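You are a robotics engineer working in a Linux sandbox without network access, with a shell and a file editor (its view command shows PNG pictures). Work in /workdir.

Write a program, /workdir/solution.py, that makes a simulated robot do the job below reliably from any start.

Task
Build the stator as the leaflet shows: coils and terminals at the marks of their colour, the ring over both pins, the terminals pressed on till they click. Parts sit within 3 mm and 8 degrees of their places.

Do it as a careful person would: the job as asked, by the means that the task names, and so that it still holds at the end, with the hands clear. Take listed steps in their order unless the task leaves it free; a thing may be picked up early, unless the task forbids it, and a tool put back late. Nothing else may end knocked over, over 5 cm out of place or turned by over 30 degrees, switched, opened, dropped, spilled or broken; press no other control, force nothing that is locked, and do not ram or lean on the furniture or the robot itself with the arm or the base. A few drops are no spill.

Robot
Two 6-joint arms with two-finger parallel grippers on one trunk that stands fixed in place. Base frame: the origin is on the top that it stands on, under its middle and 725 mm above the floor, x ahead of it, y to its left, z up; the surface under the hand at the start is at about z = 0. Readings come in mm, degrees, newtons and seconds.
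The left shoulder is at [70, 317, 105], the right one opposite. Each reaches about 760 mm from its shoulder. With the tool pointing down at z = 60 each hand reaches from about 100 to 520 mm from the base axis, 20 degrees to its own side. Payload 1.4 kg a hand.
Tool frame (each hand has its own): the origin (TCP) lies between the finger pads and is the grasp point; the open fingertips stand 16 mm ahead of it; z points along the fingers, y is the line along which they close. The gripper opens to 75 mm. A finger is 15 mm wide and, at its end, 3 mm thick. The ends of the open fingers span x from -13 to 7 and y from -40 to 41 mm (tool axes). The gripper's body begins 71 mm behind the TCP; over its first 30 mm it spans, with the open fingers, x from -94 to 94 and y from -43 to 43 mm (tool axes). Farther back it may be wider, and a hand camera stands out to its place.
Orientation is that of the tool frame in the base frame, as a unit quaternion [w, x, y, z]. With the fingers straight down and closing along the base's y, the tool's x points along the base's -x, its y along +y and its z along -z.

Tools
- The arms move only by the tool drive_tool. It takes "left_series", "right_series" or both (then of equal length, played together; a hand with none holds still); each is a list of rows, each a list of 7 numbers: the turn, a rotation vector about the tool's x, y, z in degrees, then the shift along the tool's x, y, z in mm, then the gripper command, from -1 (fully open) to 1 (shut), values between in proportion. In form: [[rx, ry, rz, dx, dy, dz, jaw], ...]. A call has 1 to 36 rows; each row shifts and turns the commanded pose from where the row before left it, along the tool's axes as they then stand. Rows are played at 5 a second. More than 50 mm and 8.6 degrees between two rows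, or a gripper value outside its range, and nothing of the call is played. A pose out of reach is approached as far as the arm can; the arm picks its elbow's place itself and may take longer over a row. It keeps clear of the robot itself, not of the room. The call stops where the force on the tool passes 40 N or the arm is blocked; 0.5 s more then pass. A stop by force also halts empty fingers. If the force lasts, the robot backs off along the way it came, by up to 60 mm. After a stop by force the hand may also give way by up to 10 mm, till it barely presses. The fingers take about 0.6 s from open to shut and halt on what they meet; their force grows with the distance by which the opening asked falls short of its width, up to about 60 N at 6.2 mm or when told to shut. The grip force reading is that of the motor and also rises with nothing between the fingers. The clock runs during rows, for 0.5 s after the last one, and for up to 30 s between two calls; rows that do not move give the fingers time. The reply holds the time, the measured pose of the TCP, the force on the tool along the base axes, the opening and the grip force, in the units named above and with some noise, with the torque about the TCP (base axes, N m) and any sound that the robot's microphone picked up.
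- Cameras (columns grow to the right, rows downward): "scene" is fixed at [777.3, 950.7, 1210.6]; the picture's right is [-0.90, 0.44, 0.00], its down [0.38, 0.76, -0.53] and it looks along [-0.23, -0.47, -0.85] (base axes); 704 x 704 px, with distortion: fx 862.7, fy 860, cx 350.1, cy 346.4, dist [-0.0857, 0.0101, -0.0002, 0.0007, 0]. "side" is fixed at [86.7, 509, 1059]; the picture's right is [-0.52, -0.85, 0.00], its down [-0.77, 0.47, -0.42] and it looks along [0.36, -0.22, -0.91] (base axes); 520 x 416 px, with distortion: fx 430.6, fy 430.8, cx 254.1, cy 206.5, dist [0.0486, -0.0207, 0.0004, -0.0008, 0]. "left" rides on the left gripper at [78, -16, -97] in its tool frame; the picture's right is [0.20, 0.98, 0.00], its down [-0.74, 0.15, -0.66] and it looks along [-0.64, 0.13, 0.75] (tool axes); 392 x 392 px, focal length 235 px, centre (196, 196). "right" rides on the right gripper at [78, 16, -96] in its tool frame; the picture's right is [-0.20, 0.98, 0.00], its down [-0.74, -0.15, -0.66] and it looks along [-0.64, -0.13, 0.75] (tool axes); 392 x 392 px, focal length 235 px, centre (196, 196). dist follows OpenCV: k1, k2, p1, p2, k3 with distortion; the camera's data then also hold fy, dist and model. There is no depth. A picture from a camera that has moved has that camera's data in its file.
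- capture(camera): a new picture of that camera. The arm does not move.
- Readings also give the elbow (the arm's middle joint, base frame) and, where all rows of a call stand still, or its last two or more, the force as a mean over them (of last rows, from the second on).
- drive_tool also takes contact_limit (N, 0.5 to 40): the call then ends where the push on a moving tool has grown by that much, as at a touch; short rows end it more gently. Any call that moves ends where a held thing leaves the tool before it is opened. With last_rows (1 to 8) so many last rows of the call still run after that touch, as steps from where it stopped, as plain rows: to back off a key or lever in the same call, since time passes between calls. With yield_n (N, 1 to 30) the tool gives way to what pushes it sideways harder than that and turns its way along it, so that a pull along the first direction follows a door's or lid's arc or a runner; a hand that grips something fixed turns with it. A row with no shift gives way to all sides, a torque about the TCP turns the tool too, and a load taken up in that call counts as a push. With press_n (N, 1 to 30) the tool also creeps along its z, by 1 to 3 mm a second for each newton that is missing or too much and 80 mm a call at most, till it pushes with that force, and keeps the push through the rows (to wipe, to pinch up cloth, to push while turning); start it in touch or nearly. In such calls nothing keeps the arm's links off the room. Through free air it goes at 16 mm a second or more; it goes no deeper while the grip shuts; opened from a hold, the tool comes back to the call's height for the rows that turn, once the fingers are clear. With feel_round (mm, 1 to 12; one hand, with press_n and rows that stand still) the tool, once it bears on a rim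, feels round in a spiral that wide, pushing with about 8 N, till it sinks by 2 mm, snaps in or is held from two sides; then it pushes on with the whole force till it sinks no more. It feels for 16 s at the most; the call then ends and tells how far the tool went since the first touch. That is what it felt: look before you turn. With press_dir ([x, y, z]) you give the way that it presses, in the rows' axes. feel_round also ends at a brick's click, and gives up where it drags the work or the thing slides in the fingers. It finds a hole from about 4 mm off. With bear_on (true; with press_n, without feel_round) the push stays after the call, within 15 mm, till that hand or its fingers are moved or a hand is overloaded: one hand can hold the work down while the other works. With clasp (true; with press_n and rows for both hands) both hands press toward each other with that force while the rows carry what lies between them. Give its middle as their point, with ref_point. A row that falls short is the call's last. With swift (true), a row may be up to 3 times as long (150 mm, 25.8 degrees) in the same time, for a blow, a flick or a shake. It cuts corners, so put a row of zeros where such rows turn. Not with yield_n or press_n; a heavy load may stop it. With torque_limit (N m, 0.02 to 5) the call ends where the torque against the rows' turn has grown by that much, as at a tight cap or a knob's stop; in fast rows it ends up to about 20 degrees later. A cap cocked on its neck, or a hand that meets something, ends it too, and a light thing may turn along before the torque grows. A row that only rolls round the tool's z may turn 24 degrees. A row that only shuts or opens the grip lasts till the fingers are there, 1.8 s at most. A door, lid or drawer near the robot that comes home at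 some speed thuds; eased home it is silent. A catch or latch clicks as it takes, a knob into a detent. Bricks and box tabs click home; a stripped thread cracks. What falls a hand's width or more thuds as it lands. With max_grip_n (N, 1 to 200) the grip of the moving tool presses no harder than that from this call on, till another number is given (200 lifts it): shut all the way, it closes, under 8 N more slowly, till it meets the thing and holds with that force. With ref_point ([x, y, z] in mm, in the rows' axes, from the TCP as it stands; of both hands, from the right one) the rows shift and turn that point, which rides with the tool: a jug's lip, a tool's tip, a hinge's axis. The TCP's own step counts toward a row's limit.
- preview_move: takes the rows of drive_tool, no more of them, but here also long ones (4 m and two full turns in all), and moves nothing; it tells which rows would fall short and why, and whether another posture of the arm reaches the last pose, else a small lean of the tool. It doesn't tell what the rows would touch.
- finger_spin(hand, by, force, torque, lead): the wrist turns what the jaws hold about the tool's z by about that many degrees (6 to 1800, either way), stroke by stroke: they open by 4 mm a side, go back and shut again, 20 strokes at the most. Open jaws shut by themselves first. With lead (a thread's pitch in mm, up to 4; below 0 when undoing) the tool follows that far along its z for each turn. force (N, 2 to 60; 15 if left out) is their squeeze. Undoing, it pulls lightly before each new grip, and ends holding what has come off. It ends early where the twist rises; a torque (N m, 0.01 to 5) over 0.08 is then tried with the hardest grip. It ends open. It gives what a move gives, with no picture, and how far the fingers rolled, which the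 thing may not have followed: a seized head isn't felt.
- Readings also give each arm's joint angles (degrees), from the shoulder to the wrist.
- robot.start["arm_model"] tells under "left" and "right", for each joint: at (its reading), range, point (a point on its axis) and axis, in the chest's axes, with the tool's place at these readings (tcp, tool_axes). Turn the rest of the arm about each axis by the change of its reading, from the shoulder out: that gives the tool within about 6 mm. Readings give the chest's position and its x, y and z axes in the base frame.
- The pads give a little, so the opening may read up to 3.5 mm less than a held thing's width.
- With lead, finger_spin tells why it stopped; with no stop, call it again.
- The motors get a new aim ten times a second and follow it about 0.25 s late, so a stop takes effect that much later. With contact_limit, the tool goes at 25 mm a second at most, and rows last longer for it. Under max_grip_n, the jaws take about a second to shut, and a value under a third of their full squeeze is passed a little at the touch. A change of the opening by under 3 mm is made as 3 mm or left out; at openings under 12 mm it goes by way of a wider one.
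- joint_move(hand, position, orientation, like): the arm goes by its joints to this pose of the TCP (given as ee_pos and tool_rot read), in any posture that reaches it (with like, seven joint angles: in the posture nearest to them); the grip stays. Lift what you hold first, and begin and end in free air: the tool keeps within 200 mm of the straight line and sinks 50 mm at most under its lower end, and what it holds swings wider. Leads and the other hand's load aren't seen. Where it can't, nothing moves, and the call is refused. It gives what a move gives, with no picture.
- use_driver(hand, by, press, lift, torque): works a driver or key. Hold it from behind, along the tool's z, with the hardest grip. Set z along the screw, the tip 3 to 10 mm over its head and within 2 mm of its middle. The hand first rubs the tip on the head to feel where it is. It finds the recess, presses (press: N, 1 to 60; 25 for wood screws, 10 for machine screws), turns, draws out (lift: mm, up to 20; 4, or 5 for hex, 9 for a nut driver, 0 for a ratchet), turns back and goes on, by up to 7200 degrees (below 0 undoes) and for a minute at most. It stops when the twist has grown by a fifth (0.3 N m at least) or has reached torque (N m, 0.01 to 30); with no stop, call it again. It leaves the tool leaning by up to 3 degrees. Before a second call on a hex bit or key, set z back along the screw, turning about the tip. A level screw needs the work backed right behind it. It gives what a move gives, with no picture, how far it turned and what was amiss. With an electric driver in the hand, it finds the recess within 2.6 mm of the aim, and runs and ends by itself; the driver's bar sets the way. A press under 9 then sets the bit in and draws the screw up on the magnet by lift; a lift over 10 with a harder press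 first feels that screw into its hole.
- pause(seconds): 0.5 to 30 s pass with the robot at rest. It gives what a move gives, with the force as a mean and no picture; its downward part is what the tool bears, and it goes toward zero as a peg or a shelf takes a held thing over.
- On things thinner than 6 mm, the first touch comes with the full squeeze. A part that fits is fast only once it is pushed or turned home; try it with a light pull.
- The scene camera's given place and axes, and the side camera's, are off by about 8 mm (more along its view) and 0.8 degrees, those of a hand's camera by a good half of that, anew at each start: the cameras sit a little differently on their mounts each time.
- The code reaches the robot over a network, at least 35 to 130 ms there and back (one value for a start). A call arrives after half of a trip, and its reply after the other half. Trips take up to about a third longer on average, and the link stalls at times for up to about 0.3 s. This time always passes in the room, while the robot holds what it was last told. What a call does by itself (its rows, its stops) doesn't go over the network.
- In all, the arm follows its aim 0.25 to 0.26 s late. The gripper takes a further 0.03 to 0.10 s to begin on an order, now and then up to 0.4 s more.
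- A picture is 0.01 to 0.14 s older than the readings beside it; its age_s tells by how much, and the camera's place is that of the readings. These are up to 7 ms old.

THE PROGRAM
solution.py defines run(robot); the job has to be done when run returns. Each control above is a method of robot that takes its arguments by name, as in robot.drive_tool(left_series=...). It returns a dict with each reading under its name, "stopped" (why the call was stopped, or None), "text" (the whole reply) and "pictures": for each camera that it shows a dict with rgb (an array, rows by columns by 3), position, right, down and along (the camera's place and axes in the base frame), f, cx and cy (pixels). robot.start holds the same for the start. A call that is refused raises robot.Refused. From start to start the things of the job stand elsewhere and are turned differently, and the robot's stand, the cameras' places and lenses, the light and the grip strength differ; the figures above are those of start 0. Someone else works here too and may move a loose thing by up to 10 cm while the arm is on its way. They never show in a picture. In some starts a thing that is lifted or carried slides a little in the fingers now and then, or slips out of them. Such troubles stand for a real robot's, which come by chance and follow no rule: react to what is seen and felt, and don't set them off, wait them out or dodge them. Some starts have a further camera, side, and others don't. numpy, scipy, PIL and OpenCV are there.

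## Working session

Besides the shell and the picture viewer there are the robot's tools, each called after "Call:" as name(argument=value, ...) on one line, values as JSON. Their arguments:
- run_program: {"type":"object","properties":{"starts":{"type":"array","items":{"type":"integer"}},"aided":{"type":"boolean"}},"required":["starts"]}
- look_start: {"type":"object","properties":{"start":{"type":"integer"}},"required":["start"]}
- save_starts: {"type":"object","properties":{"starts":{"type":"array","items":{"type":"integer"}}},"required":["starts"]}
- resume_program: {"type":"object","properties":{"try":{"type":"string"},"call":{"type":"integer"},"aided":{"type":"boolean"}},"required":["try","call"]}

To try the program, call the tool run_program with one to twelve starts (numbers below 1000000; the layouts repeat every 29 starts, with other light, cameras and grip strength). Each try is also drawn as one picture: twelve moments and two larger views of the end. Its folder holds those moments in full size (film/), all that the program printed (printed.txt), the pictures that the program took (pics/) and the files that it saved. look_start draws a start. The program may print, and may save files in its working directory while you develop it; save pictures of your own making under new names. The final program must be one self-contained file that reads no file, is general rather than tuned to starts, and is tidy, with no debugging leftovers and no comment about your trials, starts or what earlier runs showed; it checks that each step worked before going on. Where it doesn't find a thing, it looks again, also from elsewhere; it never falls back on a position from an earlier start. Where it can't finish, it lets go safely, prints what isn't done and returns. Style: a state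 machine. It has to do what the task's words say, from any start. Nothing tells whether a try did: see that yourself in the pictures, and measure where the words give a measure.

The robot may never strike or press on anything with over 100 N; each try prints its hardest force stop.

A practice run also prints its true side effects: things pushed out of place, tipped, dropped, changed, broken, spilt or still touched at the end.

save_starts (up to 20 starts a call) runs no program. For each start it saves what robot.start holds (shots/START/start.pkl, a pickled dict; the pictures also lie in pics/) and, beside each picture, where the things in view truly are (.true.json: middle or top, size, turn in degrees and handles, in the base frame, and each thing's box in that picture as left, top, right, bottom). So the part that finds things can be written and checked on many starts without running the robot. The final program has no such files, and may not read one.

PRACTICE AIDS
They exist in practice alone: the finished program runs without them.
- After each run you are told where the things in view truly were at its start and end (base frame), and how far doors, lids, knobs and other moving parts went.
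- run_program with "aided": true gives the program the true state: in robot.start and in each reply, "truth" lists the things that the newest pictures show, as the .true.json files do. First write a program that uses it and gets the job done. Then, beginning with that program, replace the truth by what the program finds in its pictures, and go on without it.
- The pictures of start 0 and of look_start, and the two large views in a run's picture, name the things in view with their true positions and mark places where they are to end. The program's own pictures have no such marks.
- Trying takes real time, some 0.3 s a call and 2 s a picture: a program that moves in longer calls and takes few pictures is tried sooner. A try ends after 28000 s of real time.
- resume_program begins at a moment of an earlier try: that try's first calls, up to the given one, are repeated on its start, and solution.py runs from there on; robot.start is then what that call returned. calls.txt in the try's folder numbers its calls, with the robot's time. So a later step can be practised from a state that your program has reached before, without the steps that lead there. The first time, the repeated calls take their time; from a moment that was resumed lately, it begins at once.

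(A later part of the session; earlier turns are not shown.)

```bash
cd /workdir; cat src/a_geometry.py src/b_shape.py src/c_models.py
```

```text
"""Builds the stator: twelve coils into the housing, the ring over its pins, three terminals onto the ring.

Lengths are in mm and angles in degrees. A pose is a 4 x 4 matrix, in the base frame unless said otherwise.
"""
import copy
import heapq
import itertools
from dataclasses import dataclass, replace
from functools import cached_property, lru_cache

import cv2
import numpy as np
from scipy.optimize import least_squares
from scipy.spatial import ConvexHull
from scipy.spatial.transform import Rotation

# ---------------------------------------------------------------------------------------------- geometry

X, Y, Z = np.eye(3)
norm = np.linalg.norm


def turn(vector):
    """The pose that turns by a rotation vector."""
    pose = np.eye(4)
    pose[:3, :3] = cv2.Rodrigues(np.radians(np.asarray(vector, float)))[0]
    return pose


def shift(vector):
    pose = np.eye(4)
    pose[:3, 3] = vector
    return pose


def inverse(pose):
    return np.linalg.inv(pose)


def apply(pose, points):
    return np.asarray(points, float) @ pose[:3, :3].T + pose[:3, 3]


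def rotation_vector(pose):
    return Rotation.from_matrix(pose[:3, :3]).as_rotvec(degrees=True)


def nudge(pose, step):
    """Shifts a pose by step[:3] and turns it about its own origin by step[3:], both in the outer axes."""
    result = turn(step[3:]) @ pose
    result[:3, 3] = pose[:3, 3] + step[:3]
    return result


def difference(pose, origin):
    """The step that nudges origin into pose."""
    return np.r_[pose[:3, 3] - origin[:3, 3], rotation_vector(pose @ inverse(origin))]


def between(start, end, share):
    return nudge(start, share * difference(end, start))


def raised(pose, height):
    return shift(height * Z) @ pose


def bearing(vector):
    return np.degrees(np.arctan2(vector[1], vector[0]))


def polar(radius, angle, z=0.0):
    return np.array([radius * np.cos(np.radians(angle)), radius * np.sin(np.radians(angle)), z])


def angle_between(a, b):
    return np.degrees(np.arccos(np.clip(a @ b / norm(a) / norm(b), -1, 1)))


def wrap(angle):
    return (angle + 180) % 360 - 180


def ramp(value, zero, one):
    return np.clip((value - zero) / (one - zero), 0, 1)


def grid(*axes):
    return np.stack(np.meshgrid(*axes), -1).astype(float)
# ---------------------------------------------------------------------------------------------- shapes

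RED, YELLOW, BLUE, COPPER, GREY, DARK, BRASS, TABLE, NOTHING = range(9)
COLOURS = {RED: "red", YELLOW: "yellow", BLUE: "blue"}


class Shape:
    """A rigid body made of convex blocks, each given by its corners and its material."""

    def __init__(self, blocks, spacing=1.5):
        self.blocks = [(np.asarray(corners, float), material) for corners, material in blocks]
        self.spacing = spacing
        self.materials = np.array([material for _, material in blocks])
        self.corners = np.vstack([corners for corners, _ in self.blocks])
        self.radius = norm(self.corners, axis=1).max()
        self.hulls = [ConvexHull(corners) for corners, _ in self.blocks]
        faces = [np.unique(hull.equations.round(4) + 0.0, axis=0) for hull in self.hulls]
        most = max(map(len, faces))
        self.planes = np.array([np.resize(planes, (most, 4)) for planes in faces], np.float32)
        self.middles = np.array([(corners.min(0) + corners.max(0)) / 2 for corners, _ in self.blocks])
        self.radii = np.array([norm(corners - middle, axis=1).max() for (corners, _), middle in zip(self.blocks, self.middles)])

    @cached_property
    def edges(self):
        """Points along the edges that lie in no other block, with the edge's direction and its faces' normals."""
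        rows = []
        for (corners, _), hull in zip(self.blocks, self.hulls):
            for face, neighbours in enumerate(hull.neighbors):
                for opposite, other in enumerate(neighbours):
                    normals = hull.equations[[face, other], :3]
                    if other > face and normals[0] @ normals[1] < 0.9999:
                        a, b = corners[np.delete(hull.simplices[face], opposite)]
                        count = max(1, round(norm(b - a) / self.spacing))
                        rows += [[a + (b - a) * (k + 0.5) / count, (b - a) / norm(b - a), *normals] for k in range(count)]
        rows = np.array(rows)
        return rows[self.distance(rows[:, 0]) > -0.05]

    def distance(self, points):
        """How far the points lie outside the body at least; below zero inside it."""
        heights = points.astype(np.float32) @ self.planes[..., :3].reshape(-1, 3).T + self.planes[..., 3].ravel()
        return heights.reshape(len(points), *self.planes.shape[:2]).max(2).min(1)

    def cast(self, origin, rays):
        """Range, material and normal where each unit ray first meets the body."""
        ranges, materials, normals = np.full(len(rays), np.inf), np.full(len(rays), NOTHING), np.zeros((len(rays), 3))
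        offsets = self.middles - origin
        ray, block = np.nonzero(rays @ offsets.T > np.sqrt(np.maximum((offsets ** 2).sum(1) - self.radii ** 2, 0)))
        planes = self.planes[block]
        slope = np.einsum("nfk,nk->nf", planes[..., :3], rays[ray].astype(np.float32))
        slope[slope == 0] = 1e-9
        crossing = -(self.planes[..., :3] @ origin + self.planes[..., 3]).astype(np.float32)[block] / slope
        entries = np.where(slope < 0, crossing, -np.inf)
        entry = entries.max(1)
        hits = np.flatnonzero((entry > 0) & (entry < np.where(slope > 0, crossing, np.inf).min(1)))
        hits = hits[np.argsort(-entry[hits])]
        ranges[ray[hits]] = entry[hits]
        materials[ray[hits]] = self.materials[block[hits]]
        normals[ray[hits]] = planes[hits, entries[hits].argmax(1), :3]
        return ranges, materials, normals


def prism(outline, low, high):
    return [[x, y, z] for x, y in outline for z in (low, high)]


def box(x0, x1, y0, y1, z0, z1):
    return prism(itertools.product((x0, x1), (y0, y1)), z0, z1)


def mirrored(outline):
    """An outline together with its mirror image in y; points on the axis are kept once."""
    return [*outline, *((x, -y) for x, y in outline if y)]


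def cylinder(radius, low, high, centre=(0, 0), sides=16):
    return prism([polar(radius, 360 * k / sides)[:2] + centre[:2] for k in range(sides)], low, high)


def annulus(inner, outer, low, high, material, sides=36):
    angles = np.linspace(0, 360, sides + 1)
    return [(prism([polar(radius, angle)[:2] for radius in (inner, outer) for angle in pair], low, high), material)
            for pair in zip(angles, angles[1:])]
# ---------------------------------------------------------------------------------------------- the parts

FLOOR, RIM, COIL_TOP, PIN_TOP, RING_TOP, POST_TOP = 18.0, 57.0, 69.0, 83.0, 80.7, 95.0
PINS = (-15, -135)
POSTS = {RED: 50, YELLOW: 90, BLUE: 130}


def slot_colour(slot):
    return slot // 2 % 3


def turned_blocks(angle, blocks):
    return [(apply(turn(angle * Z), corners), material) for corners, material in blocks]


@lru_cache(None)
def housing_shape():
    """Its origin is on the table under its middle; x points to the first red mark."""
    def wall(outline):
        return prism(outline(0), FLOOR, RIM - 0.9) + [[x, y, RIM] for x, y in outline(0.9)], GREY

    def flank(side):
        return wall(lambda cut: [(65.5 + 0.7 * cut, side * (3.9 + cut)), (70.4 + cut, side * (6.4 + 1.3 * cut)), (77.05, side * 8.2),
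                                 polar(77.5, side * 15)[:2], polar(65.8 + cut, side * 15)[:2]])

    back = wall(lambda cut: mirrored([(70.4 + cut, 6.4 + 1.3 * cut), (77.05, 8.2), (77.5, 0)]))
    blocks = annulus(30.3, 72, 8, FLOOR, GREY, 24)
    for slot in range(12):
        mark = box(71.9, 76.9, -7.95, 7.95, RIM - 1, RIM + 0.3), slot_colour(slot)
        blocks += turned_blocks(30 * slot, [flank(1), flank(-1), back, mark])
    return Shape(blocks, 2.5)


@lru_cache(None)
def pins_shape():
    return Shape([(cylinder(2.4, RIM, PIN_TOP - 2, polar(71.5, angle), 8) + cylinder(1.4, RIM, PIN_TOP, polar(71.5, angle), 8), GREY)
                  for angle in PINS])


@lru_cache(None)
def coil_shape(colour):
    """x points to the dovetail and z to the end with the rib."""
    winding = [[x, y * (half - cut), z * height] for x, half in ((-12.5, 8), (2.1, 12)) for cut, height in ((0, 17), (5, 22.5))
               for y in (-1, 1) for z in (-1, 1)]
    return Shape([(box(-14.5, -12.5, -9.65, 9.65, -25.5, 25.5), colour), (box(2.1, 4.1, -14.4, 14.4, -25.5, 25.5), colour),
                  (box(-12.5, 2.1, -2.75, 2.75, 22.5, 25.5), colour), (winding, COPPER),
                  (box(-17.5, -14.5, -8.9, 8.9, -16, 13.2), GREY),
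                  (prism(mirrored([(4.1, 14.7), (10.4, 16.3), (12.5, 3.2)]), -16, 13.2), GREY),
                  (prism(mirrored([(12.5, 3.2), (17.5, 5.6)]), -16, 13.2), GREY)])


@lru_cache(None)
def ring_shape():
    """Its origin is in the middle of its underside, and its axes are the housing's when it is in place."""
    outside = [polar(7, angle)[:2] + [71.5, 0] for angle in range(-90, 91, 30)] + [(58, y) for y in np.linspace(9.4, -9.4, 5)]
    hole = [polar(3.2, angle)[:2] + [71.5, 0] for angle in range(-90, 270, 30)]
    ear = [(prism([outside[k - 1], outside[k], hole[k - 1], hole[k]], 0, 5.7), GREY) for k in range(12)]
    top = RING_TOP - COIL_TOP
    blocks = annulus(40.1, 62, 0, top, GREY, 48) + [block for angle in PINS for block in turned_blocks(angle, ear)]
    for colour, angle in POSTS.items():
        blocks += [(cylinder(9.25, top - 1, top + 0.4, polar(51, angle)), colour),
                   (cylinder(2.5, top, POST_TOP - COIL_TOP, polar(51, angle), 8), BRASS)]
    return Shape(blocks, 2.0)


@lru_cache(None)
def terminal_shape(colour):
    """z points from the socket to the brass tip."""
    return Shape([(cylinder(7.6, -14, 7.9, sides=20), colour), (cylinder(2.2, 7.9, 14, sides=8), BRASS)], 1.2)


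@lru_cache(200)
def finger_shape(width):
    """Both fingers in the tool frame. A level gives z, the front and back x, and the inner and outer y."""
    levels = [(16, 6.5, -5.35, 0, 2.94), (-10, 6.6, -28.4, 0.74, 7.47), (-25, 6.8, -40.5, 1.77, 13.4), (-45, 6.3, -65, 3.2, 22.4)]
    blocks = []
    for side in (-1, 1):
        cuts = [[[x, side * (width / 2 + y), level[0]] for x in level[1:3] for y in level[3:]] for level in levels]
        blocks += [(lower + upper, DARK) for lower, upper in zip(cuts, cuts[1:])]
    return Shape(blocks)


@lru_cache(None)
def gripper_shape():
    """What carries the fingers."""
    return Shape([(box(-94, 8, -46, 46, -101, -66), DARK), (box(-80, 8, -62, 62, -66, -45), DARK)])


@lru_cache(None)
def leaflet_shape(margin=0):
    """Its origin is in the middle of its foot, and x points to the reader."""
    section = ((margin, 0), (margin - 150, 260 + margin), (-190 - margin, 0))
    return Shape([([[x, y, z] for x, z in section for y in (-208 - margin, 208 + margin)], GREY)])
```

```bash
cd /workdir; cat src/d_view.py src/e_kinematics.py src/f_arm.py
```

```text
# ---------------------------------------------------------------------------------------------- pictures


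class View:
    """A picture with its camera's pose, and the bodies known to stand in it as (shape, pose) pairs."""

    def __init__(self, picture, pose=None, bodies=()):
        self.rgb = np.asarray(picture["rgb"], np.float32)
        self.focal = np.array([picture["f"], picture.get("fy", picture["f"])])
        self.centre = np.array([picture["cx"], picture["cy"]]) - 0.5
        self.dist = np.array(picture.get("dist", np.zeros(5)), float)
        self.pose = stated_pose(picture) if pose is None else pose
        self.bodies = list(bodies)

    def among(self, bodies):
        """The same view with further bodies in it."""
        view = copy.copy(self)
        view.likeness, view.bodies = self.likeness, self.bodies + list(bodies)
        return view

    def project(self, points):
        local = apply(inverse(self.pose), points)
        flat = local[..., :2] / np.maximum(local[..., 2:], 1)
        square = np.minimum((flat ** 2).sum(-1, keepdims=True), 2)
        pixels = flat * (1 + square * (self.dist[0] + square * self.dist[1])) * self.focal + self.centre
        return np.where(local[..., 2:] > 1, pixels, -1e4)

    def rays(self, pixels):
        bent = flat = (np.asarray(pixels, float) - self.centre) / self.focal
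        for _ in range(4 * self.dist.any()):
            square = (flat ** 2).sum(-1, keepdims=True)
            flat = bent / (1 + square * (self.dist[0] + square * self.dist[1]))
        rays = np.concatenate([flat, np.ones_like(flat[..., :1])], -1) @ self.pose[:3, :3].T
        return rays / norm(rays, axis=-1, keepdims=True)

    def at_height(self, pixels, z):
        rays = self.rays(pixels)
        return self.pose[:3, 3] + rays * (z - self.pose[2, 3]) / np.minimum(rays[..., 2:], -1e-3)

    def inside(self, pixels, margin=0):
        return ((pixels >= margin) & (pixels <= np.array(self.rgb.shape[1::-1]) - 1 - margin)).all(-1)

    def cast(self, shape, pose, pixels):
        back = inverse(pose)
        return shape.cast(apply(back, self.pose[:3, 3]), self.rays(pixels) @ back[:3, :3].T)

    def scale(self, point):
        """Pixels to the mm at a point."""
        return self.focal[0] / max(apply(inverse(self.pose), point)[2], 1)

    def free_range(self, pixels):
        """How far each pixel sees before a known body is in the way."""
        ranges, rays = np.full(len(pixels), np.inf), self.rays(pixels)
        for shape, pose in self.bodies:
            back = inverse(pose)
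            eye, local = apply(back, self.pose[:3, 3]), rays @ back[:3, :3].T
            near = np.flatnonzero(norm(np.cross(local, eye), axis=1) < shape.radius)
            if len(near):
                ranges[near] = np.minimum(ranges[near], shape.cast(eye, local[near])[0])
        return ranges

    @property
    def clear(self):
        """For each pixel, 1 where no known body is seen in it or next to it, else 0."""
        covered = np.zeros(self.rgb.shape[:2], np.uint8)
        for shape, pose in self.bodies:
            for corners, _ in shape.blocks:
                pixels = self.project(apply(pose, corners))
                pixels = pixels[pixels[:, 0] != -1e4].clip(-3000, 3000)
                if len(pixels) > 2:
                    cv2.fillConvexPoly(covered, cv2.convexHull(np.int32(pixels.round())), 1)
        return np.float32(1 - cv2.dilate(covered, np.ones((7, 7))))

    def shows(self, points, margin=0):
        """Which points lie in the picture with nothing known before them."""
        pixels = self.project(points)
        seen = self.inside(pixels, margin)
        seen[seen] = self.free_range(pixels[seen]) > norm(points[seen] - self.pose[:3, 3], axis=1) - 2
        return seen

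    @cached_property
    def likeness(self):
        """For each pixel, from 0 to 1, how much it looks like each material."""
        rgb = cv2.GaussianBlur(self.rgb, (0, 0), 0.5)
        hue, _, value = np.moveaxis(cv2.cvtColor(rgb, cv2.COLOR_RGB2HSV), -1, 0)
        colour = (value - rgb.min(-1)) / (value + 12)

        def hues(middle, half, soft):
            return ramp(abs(wrap(hue - middle)), half + soft, half)

        green = ramp(np.log(cv2.GaussianBlur(rgb, (0, 0), 0.8) + 10) @ np.float32([-0.5, 1, -0.5]), 0.05, 0.1) * hues(130, 50, 20)
        usual = np.percentile(value[green > 0.5], 60) if (green > 0.5).sum() > 2000 else 140
        table = green * ramp(value, 0.5 * usual, 0.65 * usual)
        grey = ramp(colour, 0.38, 0.26) * (1 - table)
        return np.stack([hues(-2, 11, 6) * ramp(colour, 0.22, 0.38), hues(50, 9, 6) * ramp(colour, 0.26, 0.42),
                         hues(222, 14, 10) * ramp(colour, 0.18, 0.34), hues(26, 12, 6) * ramp(colour, 0.25, 0.4),
                         grey, grey * ramp(value, 170, 110), hues(42, 18, 10) * ramp(colour, 0.1, 0.25), table,
                         np.ones_like(hue)], -1).astype(np.float32)


def stated_pose(picture):
    pose = shift(picture["position"])
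    pose[:3, :3] = Rotation.from_matrix(np.transpose([picture["right"], picture["down"], picture["along"]])).as_matrix()
    return pose


def sample(image, pixels):
    pixels = np.asarray(pixels, np.float32)
    return cv2.remap(image, pixels[..., 0], pixels[..., 1], cv2.INTER_LINEAR)


def visible_edges(view, shape, pose):
    """The edge points of a shape that the view shows: place, pixel, normal in the picture, material on either side."""
    points, directions, first, second = np.moveaxis(shape.edges, 1, 0)
    eye = apply(inverse(pose), view.pose[:3, 3])
    facing = [((eye - points) * normals).sum(1) > 0 for normals in (first, second)]
    keep = (facing[0] != facing[1]) | (facing[0] & ((first * second).sum(1) < 0.8))
    points, directions = points[keep], directions[keep]
    pixels = view.project(apply(pose, points))
    along = view.project(apply(pose, points + 0.1 * directions)) - pixels
    length = norm(along, axis=1) / 0.1
    keep = view.inside(pixels, 4) & (length > 0.1)
    points, pixels, length = points[keep], pixels[keep], length[keep]
    normals = along[keep][:, ::-1] * [-10, 10] / length[:, None]
    ranges = norm(points - eye, axis=1)
    slack = 0.02 * ranges
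    sides = [view.cast(shape, pose, pixels + side * 0.4 * normals) for side in (-1, 1)]
    (range0, material0, normal0), (range1, material1, normal1) = sides
    nearest = np.minimum(range0, range1)
    keep = (abs(nearest - ranges) < slack) & ((material0 != material1) | ((normal0 * normal1).sum(1) < 0.8)
                                              | (np.maximum(range0, range1) > nearest + 6))
    for side in (-2, 2):
        keep[keep] = view.free_range((pixels + side * normals)[keep]) > (ranges - slack)[keep]
    return points[keep], pixels[keep], normals[keep], np.c_[material0, material1][keep], (length * shape.spacing)[keep]


def measure_edges(view, shape, pose, reach):
    """Finds the picture's edge within reach pixels of each visible edge point: point, normal, place on it, weight."""
    points, pixels, normals, materials, lengths = visible_edges(view, shape, pose)
    keep = ~np.isin(materials, (COPPER, BRASS)).any(1)
    points, pixels, normals, materials, lengths = (item[keep] for item in (points, pixels, normals, materials, lengths))
    if not len(points):
        return points, normals, np.zeros(0), np.zeros(0), 0.0
    steps = np.arange(-reach - 1.5, reach + 1.6, 0.5)
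    line = pixels[:, None] + steps[:, None] * normals[:, None]
    sideways = 0.8 * normals[:, None, ::-1] * [-1, 1]
    profile = sum(sample(view.rgb, line + side * sideways) for side in (-1, 0, 1)) / 3
    slope = norm(profile[:, 2:] - profile[:, :-2], axis=-1)[:, 1:-1]
    looks = np.concatenate([sample(np.ascontiguousarray(view.likeness[..., k:k + 3]), line) for k in (0, 3, 6)], -1)
    index = np.arange(len(points))
    before, after = looks[index, :-6, materials[:, 0]], looks[index, 6:, materials[:, 1]]
    agreement = (0.1 + before) * (0.1 + after)
    for side, (own, beyond) in enumerate(((0, np.s_[6:]), (1, np.s_[:-6]))):
        coloured = (materials[:, own] <= BLUE) & (materials[:, 1 - side] != materials[:, own])
        agreement[coloured] *= 1.1 - 0.8 * looks[index, beyond, materials[:, own]][coloured]
    peaks = (slope[:, 1:-1] >= slope[:, :-2]) & (slope[:, 1:-1] > slope[:, 2:])
    contrast = slope[:, 1:-1] / (profile[:, 3:-3].mean(-1) + 30)
    quality = peaks * agreement * contrast ** 2 / (contrast ** 2 + 0.2 ** 2)
    best = (quality * np.exp(-0.5 * (steps[3:-3] / reach) ** 2)).argmax(1)
    low, middle, high = (slope[index, best + k] for k in range(3))
    offset = steps[3:-3][best] + 0.25 * np.clip((low - high) / np.minimum(low - 2 * middle + high, -1e-3), -1, 1)
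    spans = np.minimum(lengths / 2, 1)
    return points, normals, (pixels * normals).sum(1) + offset, np.minimum(quality[index, best], 1) * spans, spans.sum()


def fit_pose(shots, pose, sigma, reaches=(5, 3, 2, 1.5), prior=None):
    """Refines a pose by the edges in shots, which are (view, shape) pairs; sigma says how far it may lie from prior.

    Returns the pose, the share of the expected edges that were found on it, and their length in pixels.
    """
    prior = pose if prior is None else prior
    stiffness = np.diag(1 / np.asarray(sigma, float) ** 2)
    share = length = 0.0
    for reach in reaches:
        found = [(view, *measure_edges(view, shape, pose, reach)) for view, shape in shots]
        expected = sum(item[-1] for item in found)
        if expected < 5:
            return pose, 0.0, 0.0
        for scale in reach * np.array([0.7, 0.4, 0.3, 0.3]):
            matrix, pull, length = stiffness.copy(), stiffness @ difference(prior, pose), 0.0
            for view, points, normals, places, weights, _ in found:
                world = apply(pose, points)
                local = apply(inverse(view.pose), world)
                errors = places - (view.project(world) * normals).sum(1)
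                scaled = normals * view.focal / local[:, 2:]
                gradient = np.c_[scaled, -(scaled * local[:, :2]).sum(1) / local[:, 2]] @ view.pose[:3, :3].T
                jacobian = np.c_[gradient, np.radians(np.cross(world - pose[:3, 3], gradient))]
                trust = weights / (1 + (errors / scale) ** 2) ** 2 / max(0.7, scale) ** 2
                matrix += jacobian.T @ (jacobian * trust[:, None])
                pull += jacobian.T @ (trust * errors)
                length += weights @ np.exp(-0.5 * (errors / 0.7) ** 2)
            pose = nudge(pose, np.linalg.solve(matrix, pull))
        share = length / expected
    return pose, share, 2 * length


MATERIAL_WEIGHTS = np.array([1, 1, 1, 0.6, 0.4, 0.4, 0.6, 0, 0])


def match(view, shape, poses, reach):
    """Slides a shape's picture about by up to reach mm, for each of several poses at one place.

    Returns (score, pose) pairs, the best first. The score is the area in mm2 that looks as it should.
    """
    place = poses[0][:3, 3]
    scale = view.scale(place)
    step = np.clip(shape.radius * scale / 13, 1, 4)
    half, spare = int(1.15 * shape.radius * scale / step) + 1, int(reach * scale / step) + 1
    middle = view.project(place)
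    span = np.arange(-half - spare, half + spare + 1) * step
    window = middle + grid(span, span)
    pixels = window[spare:-spare, spare:-spare]
    clear = view.free_range(window.reshape(-1, 2)).reshape(window.shape[:2]) > norm(place - view.pose[:3, 3]) - 10
    looks = {}
    for material in np.unique(shape.materials):
        likeness = sample(cv2.GaussianBlur(view.likeness[..., material], (0, 0), step / 2.5), window)
        looks[material] = np.float32((2 * likeness - 0.8) * MATERIAL_WEIGHTS[material] * (clear & view.inside(window)))
    found = []
    for pose in poses:
        materials = view.cast(shape, pose, pixels.reshape(-1, 2))[1].reshape(pixels.shape[:2])
        scores = sum(cv2.matchTemplate(look, np.float32(materials == material), cv2.TM_CCORR) for material, look in looks.items())
        row, column = np.unravel_index(scores.argmax(), scores.shape)
        ray = view.rays(middle + step * (np.array([column, row]) - spare))
        offset = place - view.pose[:3, 3]
        distance = offset[2] / ray[2] if ray[2] < -0.4 else norm(offset)
        found.append((scores.max() * (step / scale) ** 2, shift(distance * ray - offset) @ pose))
    return sorted(found, key=lambda item: -item[0])


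def colour_agreement(view, shape, pose):
    """The share of a shape's visible coloured faces that look their colour."""
    span = np.linspace(-1, 1, 61) * 1.15 * shape.radius * view.scale(pose[:3, 3])
    pixels = (view.project(pose[:3, 3]) + grid(span, span)).reshape(-1, 2)
    pixels = pixels[view.inside(pixels)]
    ranges, materials, _ = view.cast(shape, pose, pixels)
    keep = materials <= BLUE
    keep[keep] = view.free_range(pixels[keep]) > ranges[keep] - 2
    columns, rows = pixels[keep].round().astype(int).T
    return view.likeness[rows, columns, materials[keep]].sum() / (keep.sum() + 3)
# ---------------------------------------------------------------------------------------------- kinematics

LOWEST = np.array([-148, -88, 2, -88, -88, -118.0])
HIGHEST = np.array([148, 118, 175, 88, 88, 118.0])
JOINT_AXES = (2, 1, 1, 1, 0, 2)
JOINT_ZEROS = (0, 0, 90, 90, 0, 0)
LINKS = ([20, 0, 0], [0, 0, 264], [245, 0, 60], [0, 0, -74], [0, 0, 0])
FLIP = np.diag([-1.0, 1, -1, 1])
TOOL = FLIP @ shift([44, 0, 166.3])
MASSES = ((1, 1.5, [0, 0, 132]), (2, 1.0, [122, 0, 30]), (3, 0.45, [0, 0, -37]), (4, 0.4, [0, 0, 0]), (5, 0.7, [-5, 0, -70]))


def spin(axis, angles):
    """Turns about one coordinate axis, for any array of angles."""
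    angles = np.radians(angles)
    poses = np.tile(np.eye(4), (*np.shape(angles), 1, 1))
    a, b = (axis + 1) % 3, (axis + 2) % 3
    poses[..., a, a] = poses[..., b, b] = np.cos(angles)
    poses[..., b, a], poses[..., a, b] = np.sin(angles), -np.sin(angles)
    return poses


def link_poses(base, joints):
    poses = [np.eye(4)]
    for k, offset in enumerate((base, *LINKS)):
        poses.append(poses[-1] @ shift(offset) @ spin(JOINT_AXES[k], joints[..., k] - JOINT_ZEROS[k]))
    return poses[1:]


def tool_pose(base, joints):
    return link_poses(base, joints)[-1] @ TOOL


def solve_joints(base, poses):
    """The joint angles that give tool poses, not a number where the arm is too short."""
    wrist = shift(-base) @ poses @ inverse(TOOL)
    swing = np.degrees(np.arctan2(wrist[..., 1, 3], wrist[..., 0, 3]))
    wrist = spin(2, -swing) @ wrist
    pitch = np.arctan2(wrist[..., 0, 2], wrist[..., 2, 2])
    x = wrist[..., 0, 3] - LINKS[3][2] * np.sin(pitch) - LINKS[0][0]
    z = wrist[..., 2, 3] - LINKS[3][2] * np.cos(pitch)
    upper, fore = norm(LINKS[1]), norm(LINKS[2])
    cosine = (x ** 2 + z ** 2 - upper ** 2 - fore ** 2) / (2 * upper * fore)
    bend = np.arccos(np.where(abs(cosine) <= 1, cosine, np.nan))
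    shoulder = np.arctan2(x, z) - np.arctan2(fore * np.sin(bend), upper + fore * cosine)
    elbow = bend + np.arctan2(LINKS[2][2], LINKS[2][0])
    rest = [shoulder, elbow, pitch + np.pi - shoulder - elbow, np.arcsin(np.clip(-wrist[..., 1, 2], -1, 1)),
            np.arctan2(wrist[..., 1, 0], wrist[..., 1, 1])]
    return np.stack([swing, *np.degrees(rest)], -1)


def slack(joints):
    """How many degrees the joints stay from their nearest limit; the elbow's is the straight arm."""
    room = np.minimum(joints - LOWEST, HIGHEST - joints)
    room[..., 2] = np.minimum(room[..., 2], joints[..., 2] - 18)
    return np.nan_to_num(room.min(-1), nan=-99)


def gravity_torques(base, joints):
    links = link_poses(base, joints)
    torques = np.zeros(np.shape(joints))
    for link, mass, middle in MASSES:
        place = (links[link] @ [*middle, 1])[..., :3]
        for k in range(1, link + 1):
            lever = np.cross(links[k][..., :3, JOINT_AXES[k]], place - links[k][..., :3, 3])
            torques[..., k] -= 0.00981 * mass * lever[..., 2]
    return torques
# ---------------------------------------------------------------------------------------------- the arm

# What makes the camera lie elsewhere than it is read: the joints' offsets, their sag per N m, the camera's seat.
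USUAL_ERRORS = np.array([0, 0, 0, 0, 0, 0, 0, 0.05, 0.14, 0.95, 0.4, 0, 0, 0, 0, 0, 0, 0.0])
ERROR_SPREAD = np.array([0.3, 2, 2, 2, 2, 2, 0.01, 0.06, 0.08, 0.3, 0.3, 0.01, 5, 5, 5, 0.4, 0.4, 0.4])


class Arm:
    """One arm with its camera. It is driven by joint angles as the motors read them, and learns where these truly lead."""

    def __init__(self, robot, side):
        self.robot, self.side = robot, side
        self.base = np.array([60, 300.0 if side == "left" else -300.0, 105])
        self.reply = robot.start
        self.aim = self.joints
        self.jaw = -1.0
        self.mount = inverse(tool_pose(self.base, self.joints)) @ stated_pose(robot.start["pictures"][side])
        self.eye = self.mount
        self.errors = USUAL_ERRORS
        self.sightings = []

    def read(self, name):
        return np.array(self.reply[f"{self.side}_{name}"], float)

    @property
    def joints(self):
        pose = shift(self.read("ee_pos"))
        pose[:3, :3] = Rotation.from_quat(np.roll(self.read("tool_rot"), -1)).as_matrix()
        return solve_joints(self.base, pose)

    @property
    def width(self):
        return float(self.read("width"))

    @property
    def pose(self):
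        return self.hand_pose(self.joints)

    def camera_pose(self, joints, errors=None, torques=None):
        errors = self.errors if errors is None else errors
        torques = gravity_torques(self.base, joints) if torques is None else torques
        return tool_pose(self.base, joints + errors[:6] + errors[6:12] * torques) @ nudge(self.mount, errors[12:])

    def hand_pose(self, joints):
        return self.camera_pose(joints) @ inverse(self.eye)

    def joints_for(self, poses):
        true = solve_joints(self.base, poses @ self.eye @ inverse(nudge(self.mount, self.errors[12:])))
        return true - self.errors[:6] - self.errors[6:12] * gravity_torques(self.base, true - self.errors[:6])

    def look(self):
        picture = self.robot.capture(camera=self.side)["pictures"][self.side]
        view = View(picture)
        view.joints, view.width = solve_joints(self.base, view.pose @ inverse(self.mount)), self.width
        return self.placed(view)

    def placed(self, view):
        """A view of this arm's camera, placed by what is known now."""
        view.pose = self.camera_pose(view.joints)
        view.hand = view.pose @ inverse(self.eye)
        view.bodies = [(finger_shape(round(view.width)), view.hand), (gripper_shape(), view.hand)]
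        return view

    def calibrate(self, housing):
        """Fits the errors and the level housing's pose to the sightings, which are (joints, housing as the camera saw it)."""
        joints, seen = map(np.array, zip(*self.sightings))
        torques = gravity_torques(self.base, joints)
        rim = shift(RIM * Z)

        def moved(values):
            return nudge(housing, np.array([*values[18:20], 0, 0, 0, values[20]]))

        def misses(values):
            gaps = inverse(moved(values) @ rim) @ self.camera_pose(joints, values[:18], torques) @ seen @ rim
            turns = Rotation.from_matrix(gaps[:, :3, :3]).as_rotvec(degrees=True)
            return np.r_[gaps[:, :3, 3].ravel() / 0.5, turns.ravel() / 0.25, (values[:18] - USUAL_ERRORS) / ERROR_SPREAD]

        values = least_squares(misses, np.r_[self.errors, 0, 0, 0], loss="soft_l1", f_scale=2, x_scale="jac", max_nfev=30).x
        self.errors = values[:18]
        return moved(values)

    def calibrate_fingers(self, views):
        """Finds the fingers in the camera's pictures."""
        shots = [(view.among([]), finger_shape(round(view.width, 1))) for view in views]
        span = np.arange(-14, 14.1, 1.5)
        offsets = grid(span, span, span[::2]).reshape(-1, 3) @ self.mount[:3, :3].T
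        scores = 0
        for view, shape in shots:
            view.pose, view.bodies = self.mount, [(gripper_shape(), shift(14 * Z))]
            points, _, normals, materials, _ = visible_edges(view, shape, np.eye(4))
            outline = np.flatnonzero((materials == NOTHING).any(1))[::4]
            outward = (normals * np.where(materials[:, :1] == DARK, 1, -1))[outline]
            light = cv2.GaussianBlur(np.log(view.rgb.max(-1) + 20), (0, 0), 2)
            slope = sample(np.dstack(np.gradient(light)[::-1]), view.project(points[outline] + offsets[:, None]))
            scores = scores + np.clip((slope * outward).sum(-1), -0.03, 0.08).mean(1)
        fingers, share, _ = fit_pose(shots, shift(offsets[scores.argmax()]), [5, 5, 5, 0.4, 0.4, 0.4], (4, 3, 2, 1.5), np.eye(4))
        self.eye = inverse(fingers) @ self.mount
        return share

    def drive(self, path, mm=40, **options):
        """Plays a path of joint angles, in rows of at most mm. Returns why it stopped early, or None."""
        aims = [self.aim]
        for goal in path:
            line = tool_pose(self.base, np.linspace(aims[-1], goal, 9))
            steps = np.array([difference(b, a) for a, b in zip(line, line[1:])])
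            count = int(8 * max(norm(steps[:, :3], axis=1).max() / mm, norm(steps[:, 3:], axis=1).max() / 8.2)) + 1
            aims += list(np.linspace(aims[-1], goal, count + 1)[1:])
        poses = tool_pose(self.base, np.array(aims))
        moves = [inverse(a) @ b for a, b in zip(poses, poses[1:])]
        rows = [[*rotation_vector(move).tolist(), *move[:3, 3].tolist(), self.jaw] for move in moves]
        for first in range(0, len(rows), 36):
            self.reply = self.robot.drive_tool(**{f"{self.side}_series": rows[first:first + 36]}, **options)
            if self.reply["stopped"]:
                self.aim = self.joints
                return self.reply["stopped"]
        self.aim = aims[-1]
        return None

    def open_to(self, width):
        """Sets the opening for the rows to come."""
        self.jaw = float(np.clip(1 - width / 37.6, -1, 1))

    def grip(self, width):
        self.open_to(width)
        self.drive([self.aim] * 4)


def shaken(joints, degrees=1.0, rows=10):
    """A path that trembles about joint angles less and less, which frees the joints from their friction."""
    return [joints + degrees * (1 - row / rows) * (-1) ** row for row in range(rows + 1)]
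```

```bash
cd /workdir; cat src/g_finding.py src/h_world.py
```

```text
# ---------------------------------------------------------------------------------------------- finding things


def top_view(view, image, z, low, high, cell):
    """An image of a view as it would look from straight above, if all in it lay at the height z."""
    plane = grid(np.arange(low[0], high[0], cell), np.arange(low[1], high[1], cell))
    return sample(image, view.project(np.dstack([plane, np.full(plane.shape[:2], z)])))


def find_housing(view, low=(-100, -750), high=(800, 750), cell=2):
    """Seeks the twelve marks on their white rim. Returns a score and the pose, which may be half a turn off."""
    image = top_view(view, view.rgb, RIM, low, high, cell)
    red, green, blue = np.moveaxis(image, -1, 0)
    value, least = image.max(-1) + 20, image.min(-1)
    tints = np.dstack([red - np.maximum(green, blue), np.minimum(red, green) - blue, 1.3 * (blue - np.maximum(red, green))])
    tints = 127 * (tints / value[..., None] + 1)
    marks = cv2.GaussianBlur(ramp(tints - cv2.medianBlur(np.uint8(tints.clip(0, 255)), 15), 0, 25), (0, 0), 1.2)
    white = ramp(least / value, 0.55, 0.7) * ramp(least / np.percentile(view.rgb.max(-1), 70), 0.7, 0.9)
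    white = cv2.GaussianBlur(np.float32(white), (0, 0), 1)
    border = 80 // cell

    def around(layer, radius, angle):
        x, y = border + (polar(radius, angle)[:2] / cell).round().astype(int)
        return layer[y:y + layer.shape[0] - 2 * border, x:x + layer.shape[1] - 2 * border]

    best = 0, np.eye(4)
    for yaw in range(0, 30, 3):
        gaps = [around(white, 71.5, yaw + 30 * slot + 15) for slot in range(12)]
        seen = [around(marks, 74.4, yaw + 30 * slot) * (gaps[slot] + gaps[slot - 1])[..., None] / 2 for slot in range(12)]
        for first in range(6):
            scores = sum(seen[(first + slot) % 12][..., slot_colour(slot)] for slot in range(12))
            if scores.max() > best[0]:
                cells = np.array(np.unravel_index(scores.argmax(), scores.shape)[::-1]) + border
                best = scores.max(), shift([*(low + cell * cells), 0]) @ turn((yaw + 30 * first) * Z)
    return best


def find_leaflet(views, housing):
    """Seeks the outline of the leaflet, which faces the housing from beyond it. Returns a score and the pose."""
    corners = np.array([[0, -208, 0], [0, 208, 0], [-150, 208, 260], [-150, -208, 260]])
    outline = [(np.linspace(a, b, 9)[1:-1], 8 * (c - b) / norm(c - b))
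               for a, b, c in zip(corners, np.roll(corners, -1, 0), np.roll(corners, -2, 0))]
    sides = [np.vstack([points + side * inward for points, inward in outline]) for side in (1, -1)]
    offsets = grid(np.arange(-330, -100, 6), np.arange(-200, 201, 6), [0]).reshape(-1, 1, 3)
    lights = []
    for view in views:
        paper = np.log(view.rgb[..., 0] + 20) * ramp(view.rgb.min(-1) / (view.rgb.max(-1) + 1), 0.3, 0.5)
        lights.append(np.dstack([cv2.GaussianBlur(paper, (0, 0), 1), view.clear]))
    best = 0, np.eye(4)
    for yaw in range(0, 360, 2):
        frame = shift(housing[:3, 3]) @ turn(yaw * Z)
        if frame[:3, 0] @ housing[:3, 3] < 0.3 * norm(housing[:3, 3]):
            scores = 0
            for view, light in zip(views, lights):
                inside, outside = (sample(light, view.project(apply(frame, points + offsets))) for points in sides)
                scores += ((np.clip(inside[..., 0] - outside[..., 0], -0.1, 0.3) - 0.08) * inside[..., 1] * outside[..., 1]).sum(1)
            if scores.max() > best[0]:
                best = scores.max(), frame @ shift(offsets[scores.argmax(), 0])
    return best


@dataclass(eq=False)
class Part:
    kind: str
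    colour: int
    pose: np.ndarray
    detail: float = 0.0
    quality: float = 0.0
    placed: bool = False
    failures: int = 0

    @property
    def shape(self):
        return ring_shape() if self.kind == "ring" else {"coil": coil_shape, "terminal": terminal_shape}[self.kind](self.colour)

    @property
    def place(self):
        return self.pose[:3, 3]

    def __str__(self):
        return "ring" if self.kind == "ring" else f"{COLOURS[self.colour]} {self.kind}"


# The directions in a part's own axes that can point up when it rests, the usual ones first.
RESTS = {"coil": ([Z], [X, -X, [0.26, 0.97, 0], [0.26, -0.97, 0], [-0.83, 0.55, 0], [-0.83, -0.55, 0], -Z]),
         "terminal": ([X, Z], []), "ring": ([Z], [])}


def resting(shape, up, place, yaws, support=0.0):
    """The poses, one for each yaw, of a shape that rests at a place with a direction of its own pointing up."""
    up = np.array(up) / norm(up)
    tip = turn(180 * X if up[2] < -0.99 else angle_between(up, Z) * np.cross(up, Z) / max(norm(np.cross(up, Z)), 1e-9))
    return shift([*place[:2], support - (shape.corners @ up).min()]) @ spin(2, np.array(yaws, float)) @ tip


def refined(view, part, sigma=(6, 6, 5, 3, 3, 12), reaches=(4, 2.5, 1.5)):
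    """The part as the view's edges place it, with a quality of zero if the view doesn't bear it out."""
    pose, share, length = fit_pose([(view, part.shape)], part.pose, sigma, reaches)
    agreement = colour_agreement(view, part.shape, pose)
    sound = share > 0.25 and agreement > 0.4 and length > 25 * view.scale(pose[:3, 3])
    return replace(part, pose=pose, detail=view.scale(pose[:3, 3]), quality=sound * length * share * agreement)


def identify(view, colour, pixel):
    """The coil or terminal that best explains the colour at a pixel, or None."""
    found = []
    for rarity, kind in itertools.product((0, 1), ("terminal", "coil")):
        shape = Part(kind, colour, None).shape
        for up in RESTS[kind][rarity]:
            height = resting(shape, up, (0, 0), [0])[0, 2, 3] + 2 * (kind == "coil")
            yaws = [0] if kind == "terminal" and up[2] else range(0, 360, 15)
            poses = resting(shape, up, view.at_height(pixel, height), yaws, 2 * (kind == "coil"))
            matches = match(view, shape, poses, 0.6 * shape.radius)
            other = next((item for item in matches if norm(rotation_vector(item[1] @ inverse(matches[0][1]))) > 100), None)
            found += [(item[0] * (1 - 0.1 * rarity), Part(kind, colour, item[1])) for item in (matches[0], other) if item]
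    found.sort(key=lambda item: -item[0])
    coils, terminals = ([part for score, part in found if part.kind == kind and score > 60] for kind in ("coil", "terminal"))
    best = max((refined(view, part) for part in coils[:5] + terminals[:2]), key=lambda part: part.quality, default=None)
    return best if best and best.quality else None


def colour_spots(view):
    """The patches of part colours that no known body explains, as (colour, pixel), the largest first."""
    spots = []
    for colour in COLOURS:
        mask = np.uint8((view.likeness[..., colour] > 0.5) & (view.clear > 0))
        count, labels = cv2.connectedComponents(cv2.dilate(mask, np.ones((5, 5))))
        for label in range(1, count):
            pixels = np.argwhere((labels == label) & (mask > 0))[:, ::-1]
            place = view.at_height(pixels.mean(0), 20)
            area = len(pixels) / view.scale(place) ** 2
            if len(pixels) > 12 and 50 < area < 3000 and norm(place - view.pose[:3, 3]) < 600:
                spots.append((area, colour, pixels.mean(0)))
    return [spot[1:] for spot in sorted(spots, key=lambda spot: -spot[0])]


def identify_ring(view, spots):
    """The ring, if two of the spots are discs on it, or None."""
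    found = []
    for (first, a), (second, b) in itertools.combinations(spots, 2):
        discs = [polar(51, POSTS[colour]) for colour in (first, second)]
        a, b = view.at_height([a, b], 12) * [1, 1, 0]
        if first != second and abs(norm(b - a) - norm(discs[1] - discs[0])) < 7:
            pose = shift((a + b) / 2) @ turn((bearing(b - a) - bearing(discs[1] - discs[0])) * Z) @ shift(-(discs[0] + discs[1]) / 2)
            score, pose = match(view, ring_shape(), [nudge(pose, np.array([0, 0, 0, 0, 0, yaw])) for yaw in (-4, 0, 4)], 10)[0]
            if score > 900:
                found.append(refined(view, Part("ring", RED, pose), (6, 6, 4, 2, 2, 6), (6, 4, 2.5, 1.5)))
    best = max(found, key=lambda part: part.quality, default=None)
    return best if best and best.quality > 100 * best.detail else None
# ---------------------------------------------------------------------------------------------- the bench

MAP_LOW, MAP_HIGH = np.array([-400, -1152]), np.array([1008, 1152])
GROUND_CELL, HEIGHT_CELL = 8, 2


class World:
    """What is known of the bench: housing, leaflet, parts, the idle arm, and where the top is bare."""

    def __init__(self):
        self.housing = self.leaflet = None
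        self.parts = []
        self.idle_arm = []
        cells = grid(*(np.arange(low, high, GROUND_CELL) + GROUND_CELL / 2 for low, high in zip(MAP_LOW, MAP_HIGH)))
        self.cells = np.dstack([cells, np.zeros(cells.shape[:2])])
        self.seen, self.green, self.blue, self.detail = np.zeros((4, *cells.shape[:2]), np.float32)

    def bodies(self, *but):
        fixed = [(housing_shape(), self.housing), (pins_shape(), self.housing), (leaflet_shape(6), self.leaflet)]
        return [body for body in fixed if body[1] is not None] + [(part.shape, part.pose) for part in self.parts if part not in but]

    def loose(self, kind, colour=None):
        return [part for part in self.parts if part.kind == kind and not part.placed and colour in (None, part.colour)]

    def observe(self, view, held=None):
        """Brings the loose parts and the map of the top up to date."""
        for part in [part for part in self.parts if not part.placed and part is not held]:
            own = view.among(self.bodies(part))
            if view.scale(part.place) > max(0.6, 0.8 * part.detail) and own.shows(apply(part.pose, part.shape.middles), 8).mean() > 0.8:
                self.update(part, self.track(own, part))
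        tried = []
        while True:
            own = view.among(self.bodies())
            spots = colour_spots(own)
            found = None if tried or any(part.kind == "ring" for part in self.parts) else identify_ring(own, spots)
            spots = [spot for spot in spots if all(norm(spot[1] - pixel) > 6 for pixel in tried)]
            if not found and spots:
                tried.append(spots[0][1])
                found = identify(own, *spots[0])
            if found:
                self.add(found)
            elif not spots:
                break
        self.map_ground(own)

    @staticmethod
    def track(view, part):
        poses = [nudge(part.pose, np.array([0, 0, 0, 0, 0, yaw])) for yaw in (0, -8, 8)]
        found = refined(view, replace(part, pose=match(view, part.shape, poses, 12)[0][1]))
        return found if found.quality else None

    def update(self, part, found):
        if found:
            part.kind, part.pose, part.detail, part.quality = found.kind, found.pose, found.detail, found.quality
        else:
            self.parts.remove(part)

    def add(self, found):
        """Takes in a part, unless a better sighting stands in its place."""
        rivals = [part for part in self.parts if part.shape.distance(apply(inverse(part.pose) @ found.pose, found.shape.middles)).min() < 0
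                  or found.shape.distance(apply(inverse(found.pose) @ part.pose, part.shape.middles)).min() < 0]
        if -12 < found.place[2] < 120 and all(not part.placed and part.quality < found.quality for part in rivals):
            self.parts = [part for part in self.parts if part not in rivals] + [found]

    def map_ground(self, view):
        looks = sample(np.dstack([view.likeness[..., TABLE], view.likeness[..., BLUE], view.clear]), view.project(self.cells))
        offsets = self.cells - view.pose[:3, 3]
        detail = looks[..., 2] * view.focal[0] * np.sqrt(abs(offsets[..., 2]) / norm(offsets, axis=-1) ** 3)
        self.detail = np.maximum(self.detail, detail)
        self.seen += detail ** 3
        self.green += detail ** 3 * looks[..., 0]
        self.blue += detail ** 3 * looks[..., 1]

    def ground_heights(self):
        """Trays and plates count as low steps, a blue bin as a high one."""
        def patches(mask):
            return cv2.morphologyEx(np.uint8(mask & (self.seen > 0.01)), cv2.MORPH_OPEN, np.ones((4, 4)), borderValue=0)

        clutter = patches(self.green < 0.3 * self.seen)
        tall = cv2.dilate(patches(self.blue > 0.5 * self.seen), np.ones((5, 5)))
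        return np.maximum(12 * clutter, 80 * tall).astype(np.float32)

    def room(self):
        """For each cell, the mm to the nearest one that wasn't seen to be bare."""
        bare = np.uint8((self.seen > 0.01) & (self.green > 0.5 * self.seen))
        return GROUND_CELL * cv2.distanceTransform(cv2.medianBlur(bare, 3), cv2.DIST_L2, 5)


class Obstacles:
    """The heights of all that stands on the bench, grown sideways by three margins."""

    MARGINS = (2, 8, 16)

    def __init__(self, world, *but):
        heights = cv2.resize(world.ground_heights(), None, None, *[GROUND_CELL / HEIGHT_CELL] * 2, cv2.INTER_NEAREST)
        blocks = [apply(pose, corners) for shape, pose in world.bodies(*but) if pose is not world.leaflet for corners, _ in shape.blocks]
        blocks += [apply(world.housing, box(-100, 100, -100, 100, 0, 8)), apply(world.housing, box(-82, 82, -82, 82, 0, FLOOR))]
        blocks += [cylinder(45, 0, 110), cylinder(25, 0, 900), *world.idle_arm]
        if world.leaflet is not None:
            blocks += [apply(world.leaflet, box(-200, 10 - 0.58 * z, -218, 218, 0, z + 20)) for z in range(0, 270, 20)]
        for corners in sorted(map(np.array, blocks), key=lambda corners: corners[:, 2].max()):
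            outline = cv2.convexHull(np.int32(16 * ((corners[:, :2] - MAP_LOW) / HEIGHT_CELL - 0.5)))
            x, y, columns, rows = cv2.boundingRect(outline // 16)
            window = heights[max(y, 0):max(y + rows + 1, 0), max(x, 0):max(x + columns + 1, 0)]
            if window.size:
                layer = cv2.fillConvexPoly(np.zeros_like(window), outline - [16 * max(x, 0), 16 * max(y, 0)], corners[:, 2].max(), shift=4)
                np.maximum(window, layer, out=window)
        self.maps = [heights] + [cv2.dilate(heights, cv2.getStructuringElement(cv2.MORPH_ELLIPSE, (margin + 1,) * 2))
                                 for margin in self.MARGINS]

    def depth(self, poses, points, level):
        """For each pose, how deep its points dip into the heights at worst; below zero they are clear."""
        world = np.float32(poses[..., :3, :3]) @ np.float32(points.T) + np.float32(poses[..., :3, 3:])
        columns, rows = (((world[..., k, :] - MAP_LOW[k]) / HEIGHT_CELL).astype(int).clip(0, size - 1)
                         for k, size in enumerate(self.maps[level].shape[::-1]))
        return (self.maps[level][rows, columns] - world[..., 2, :]).max(-1)
```

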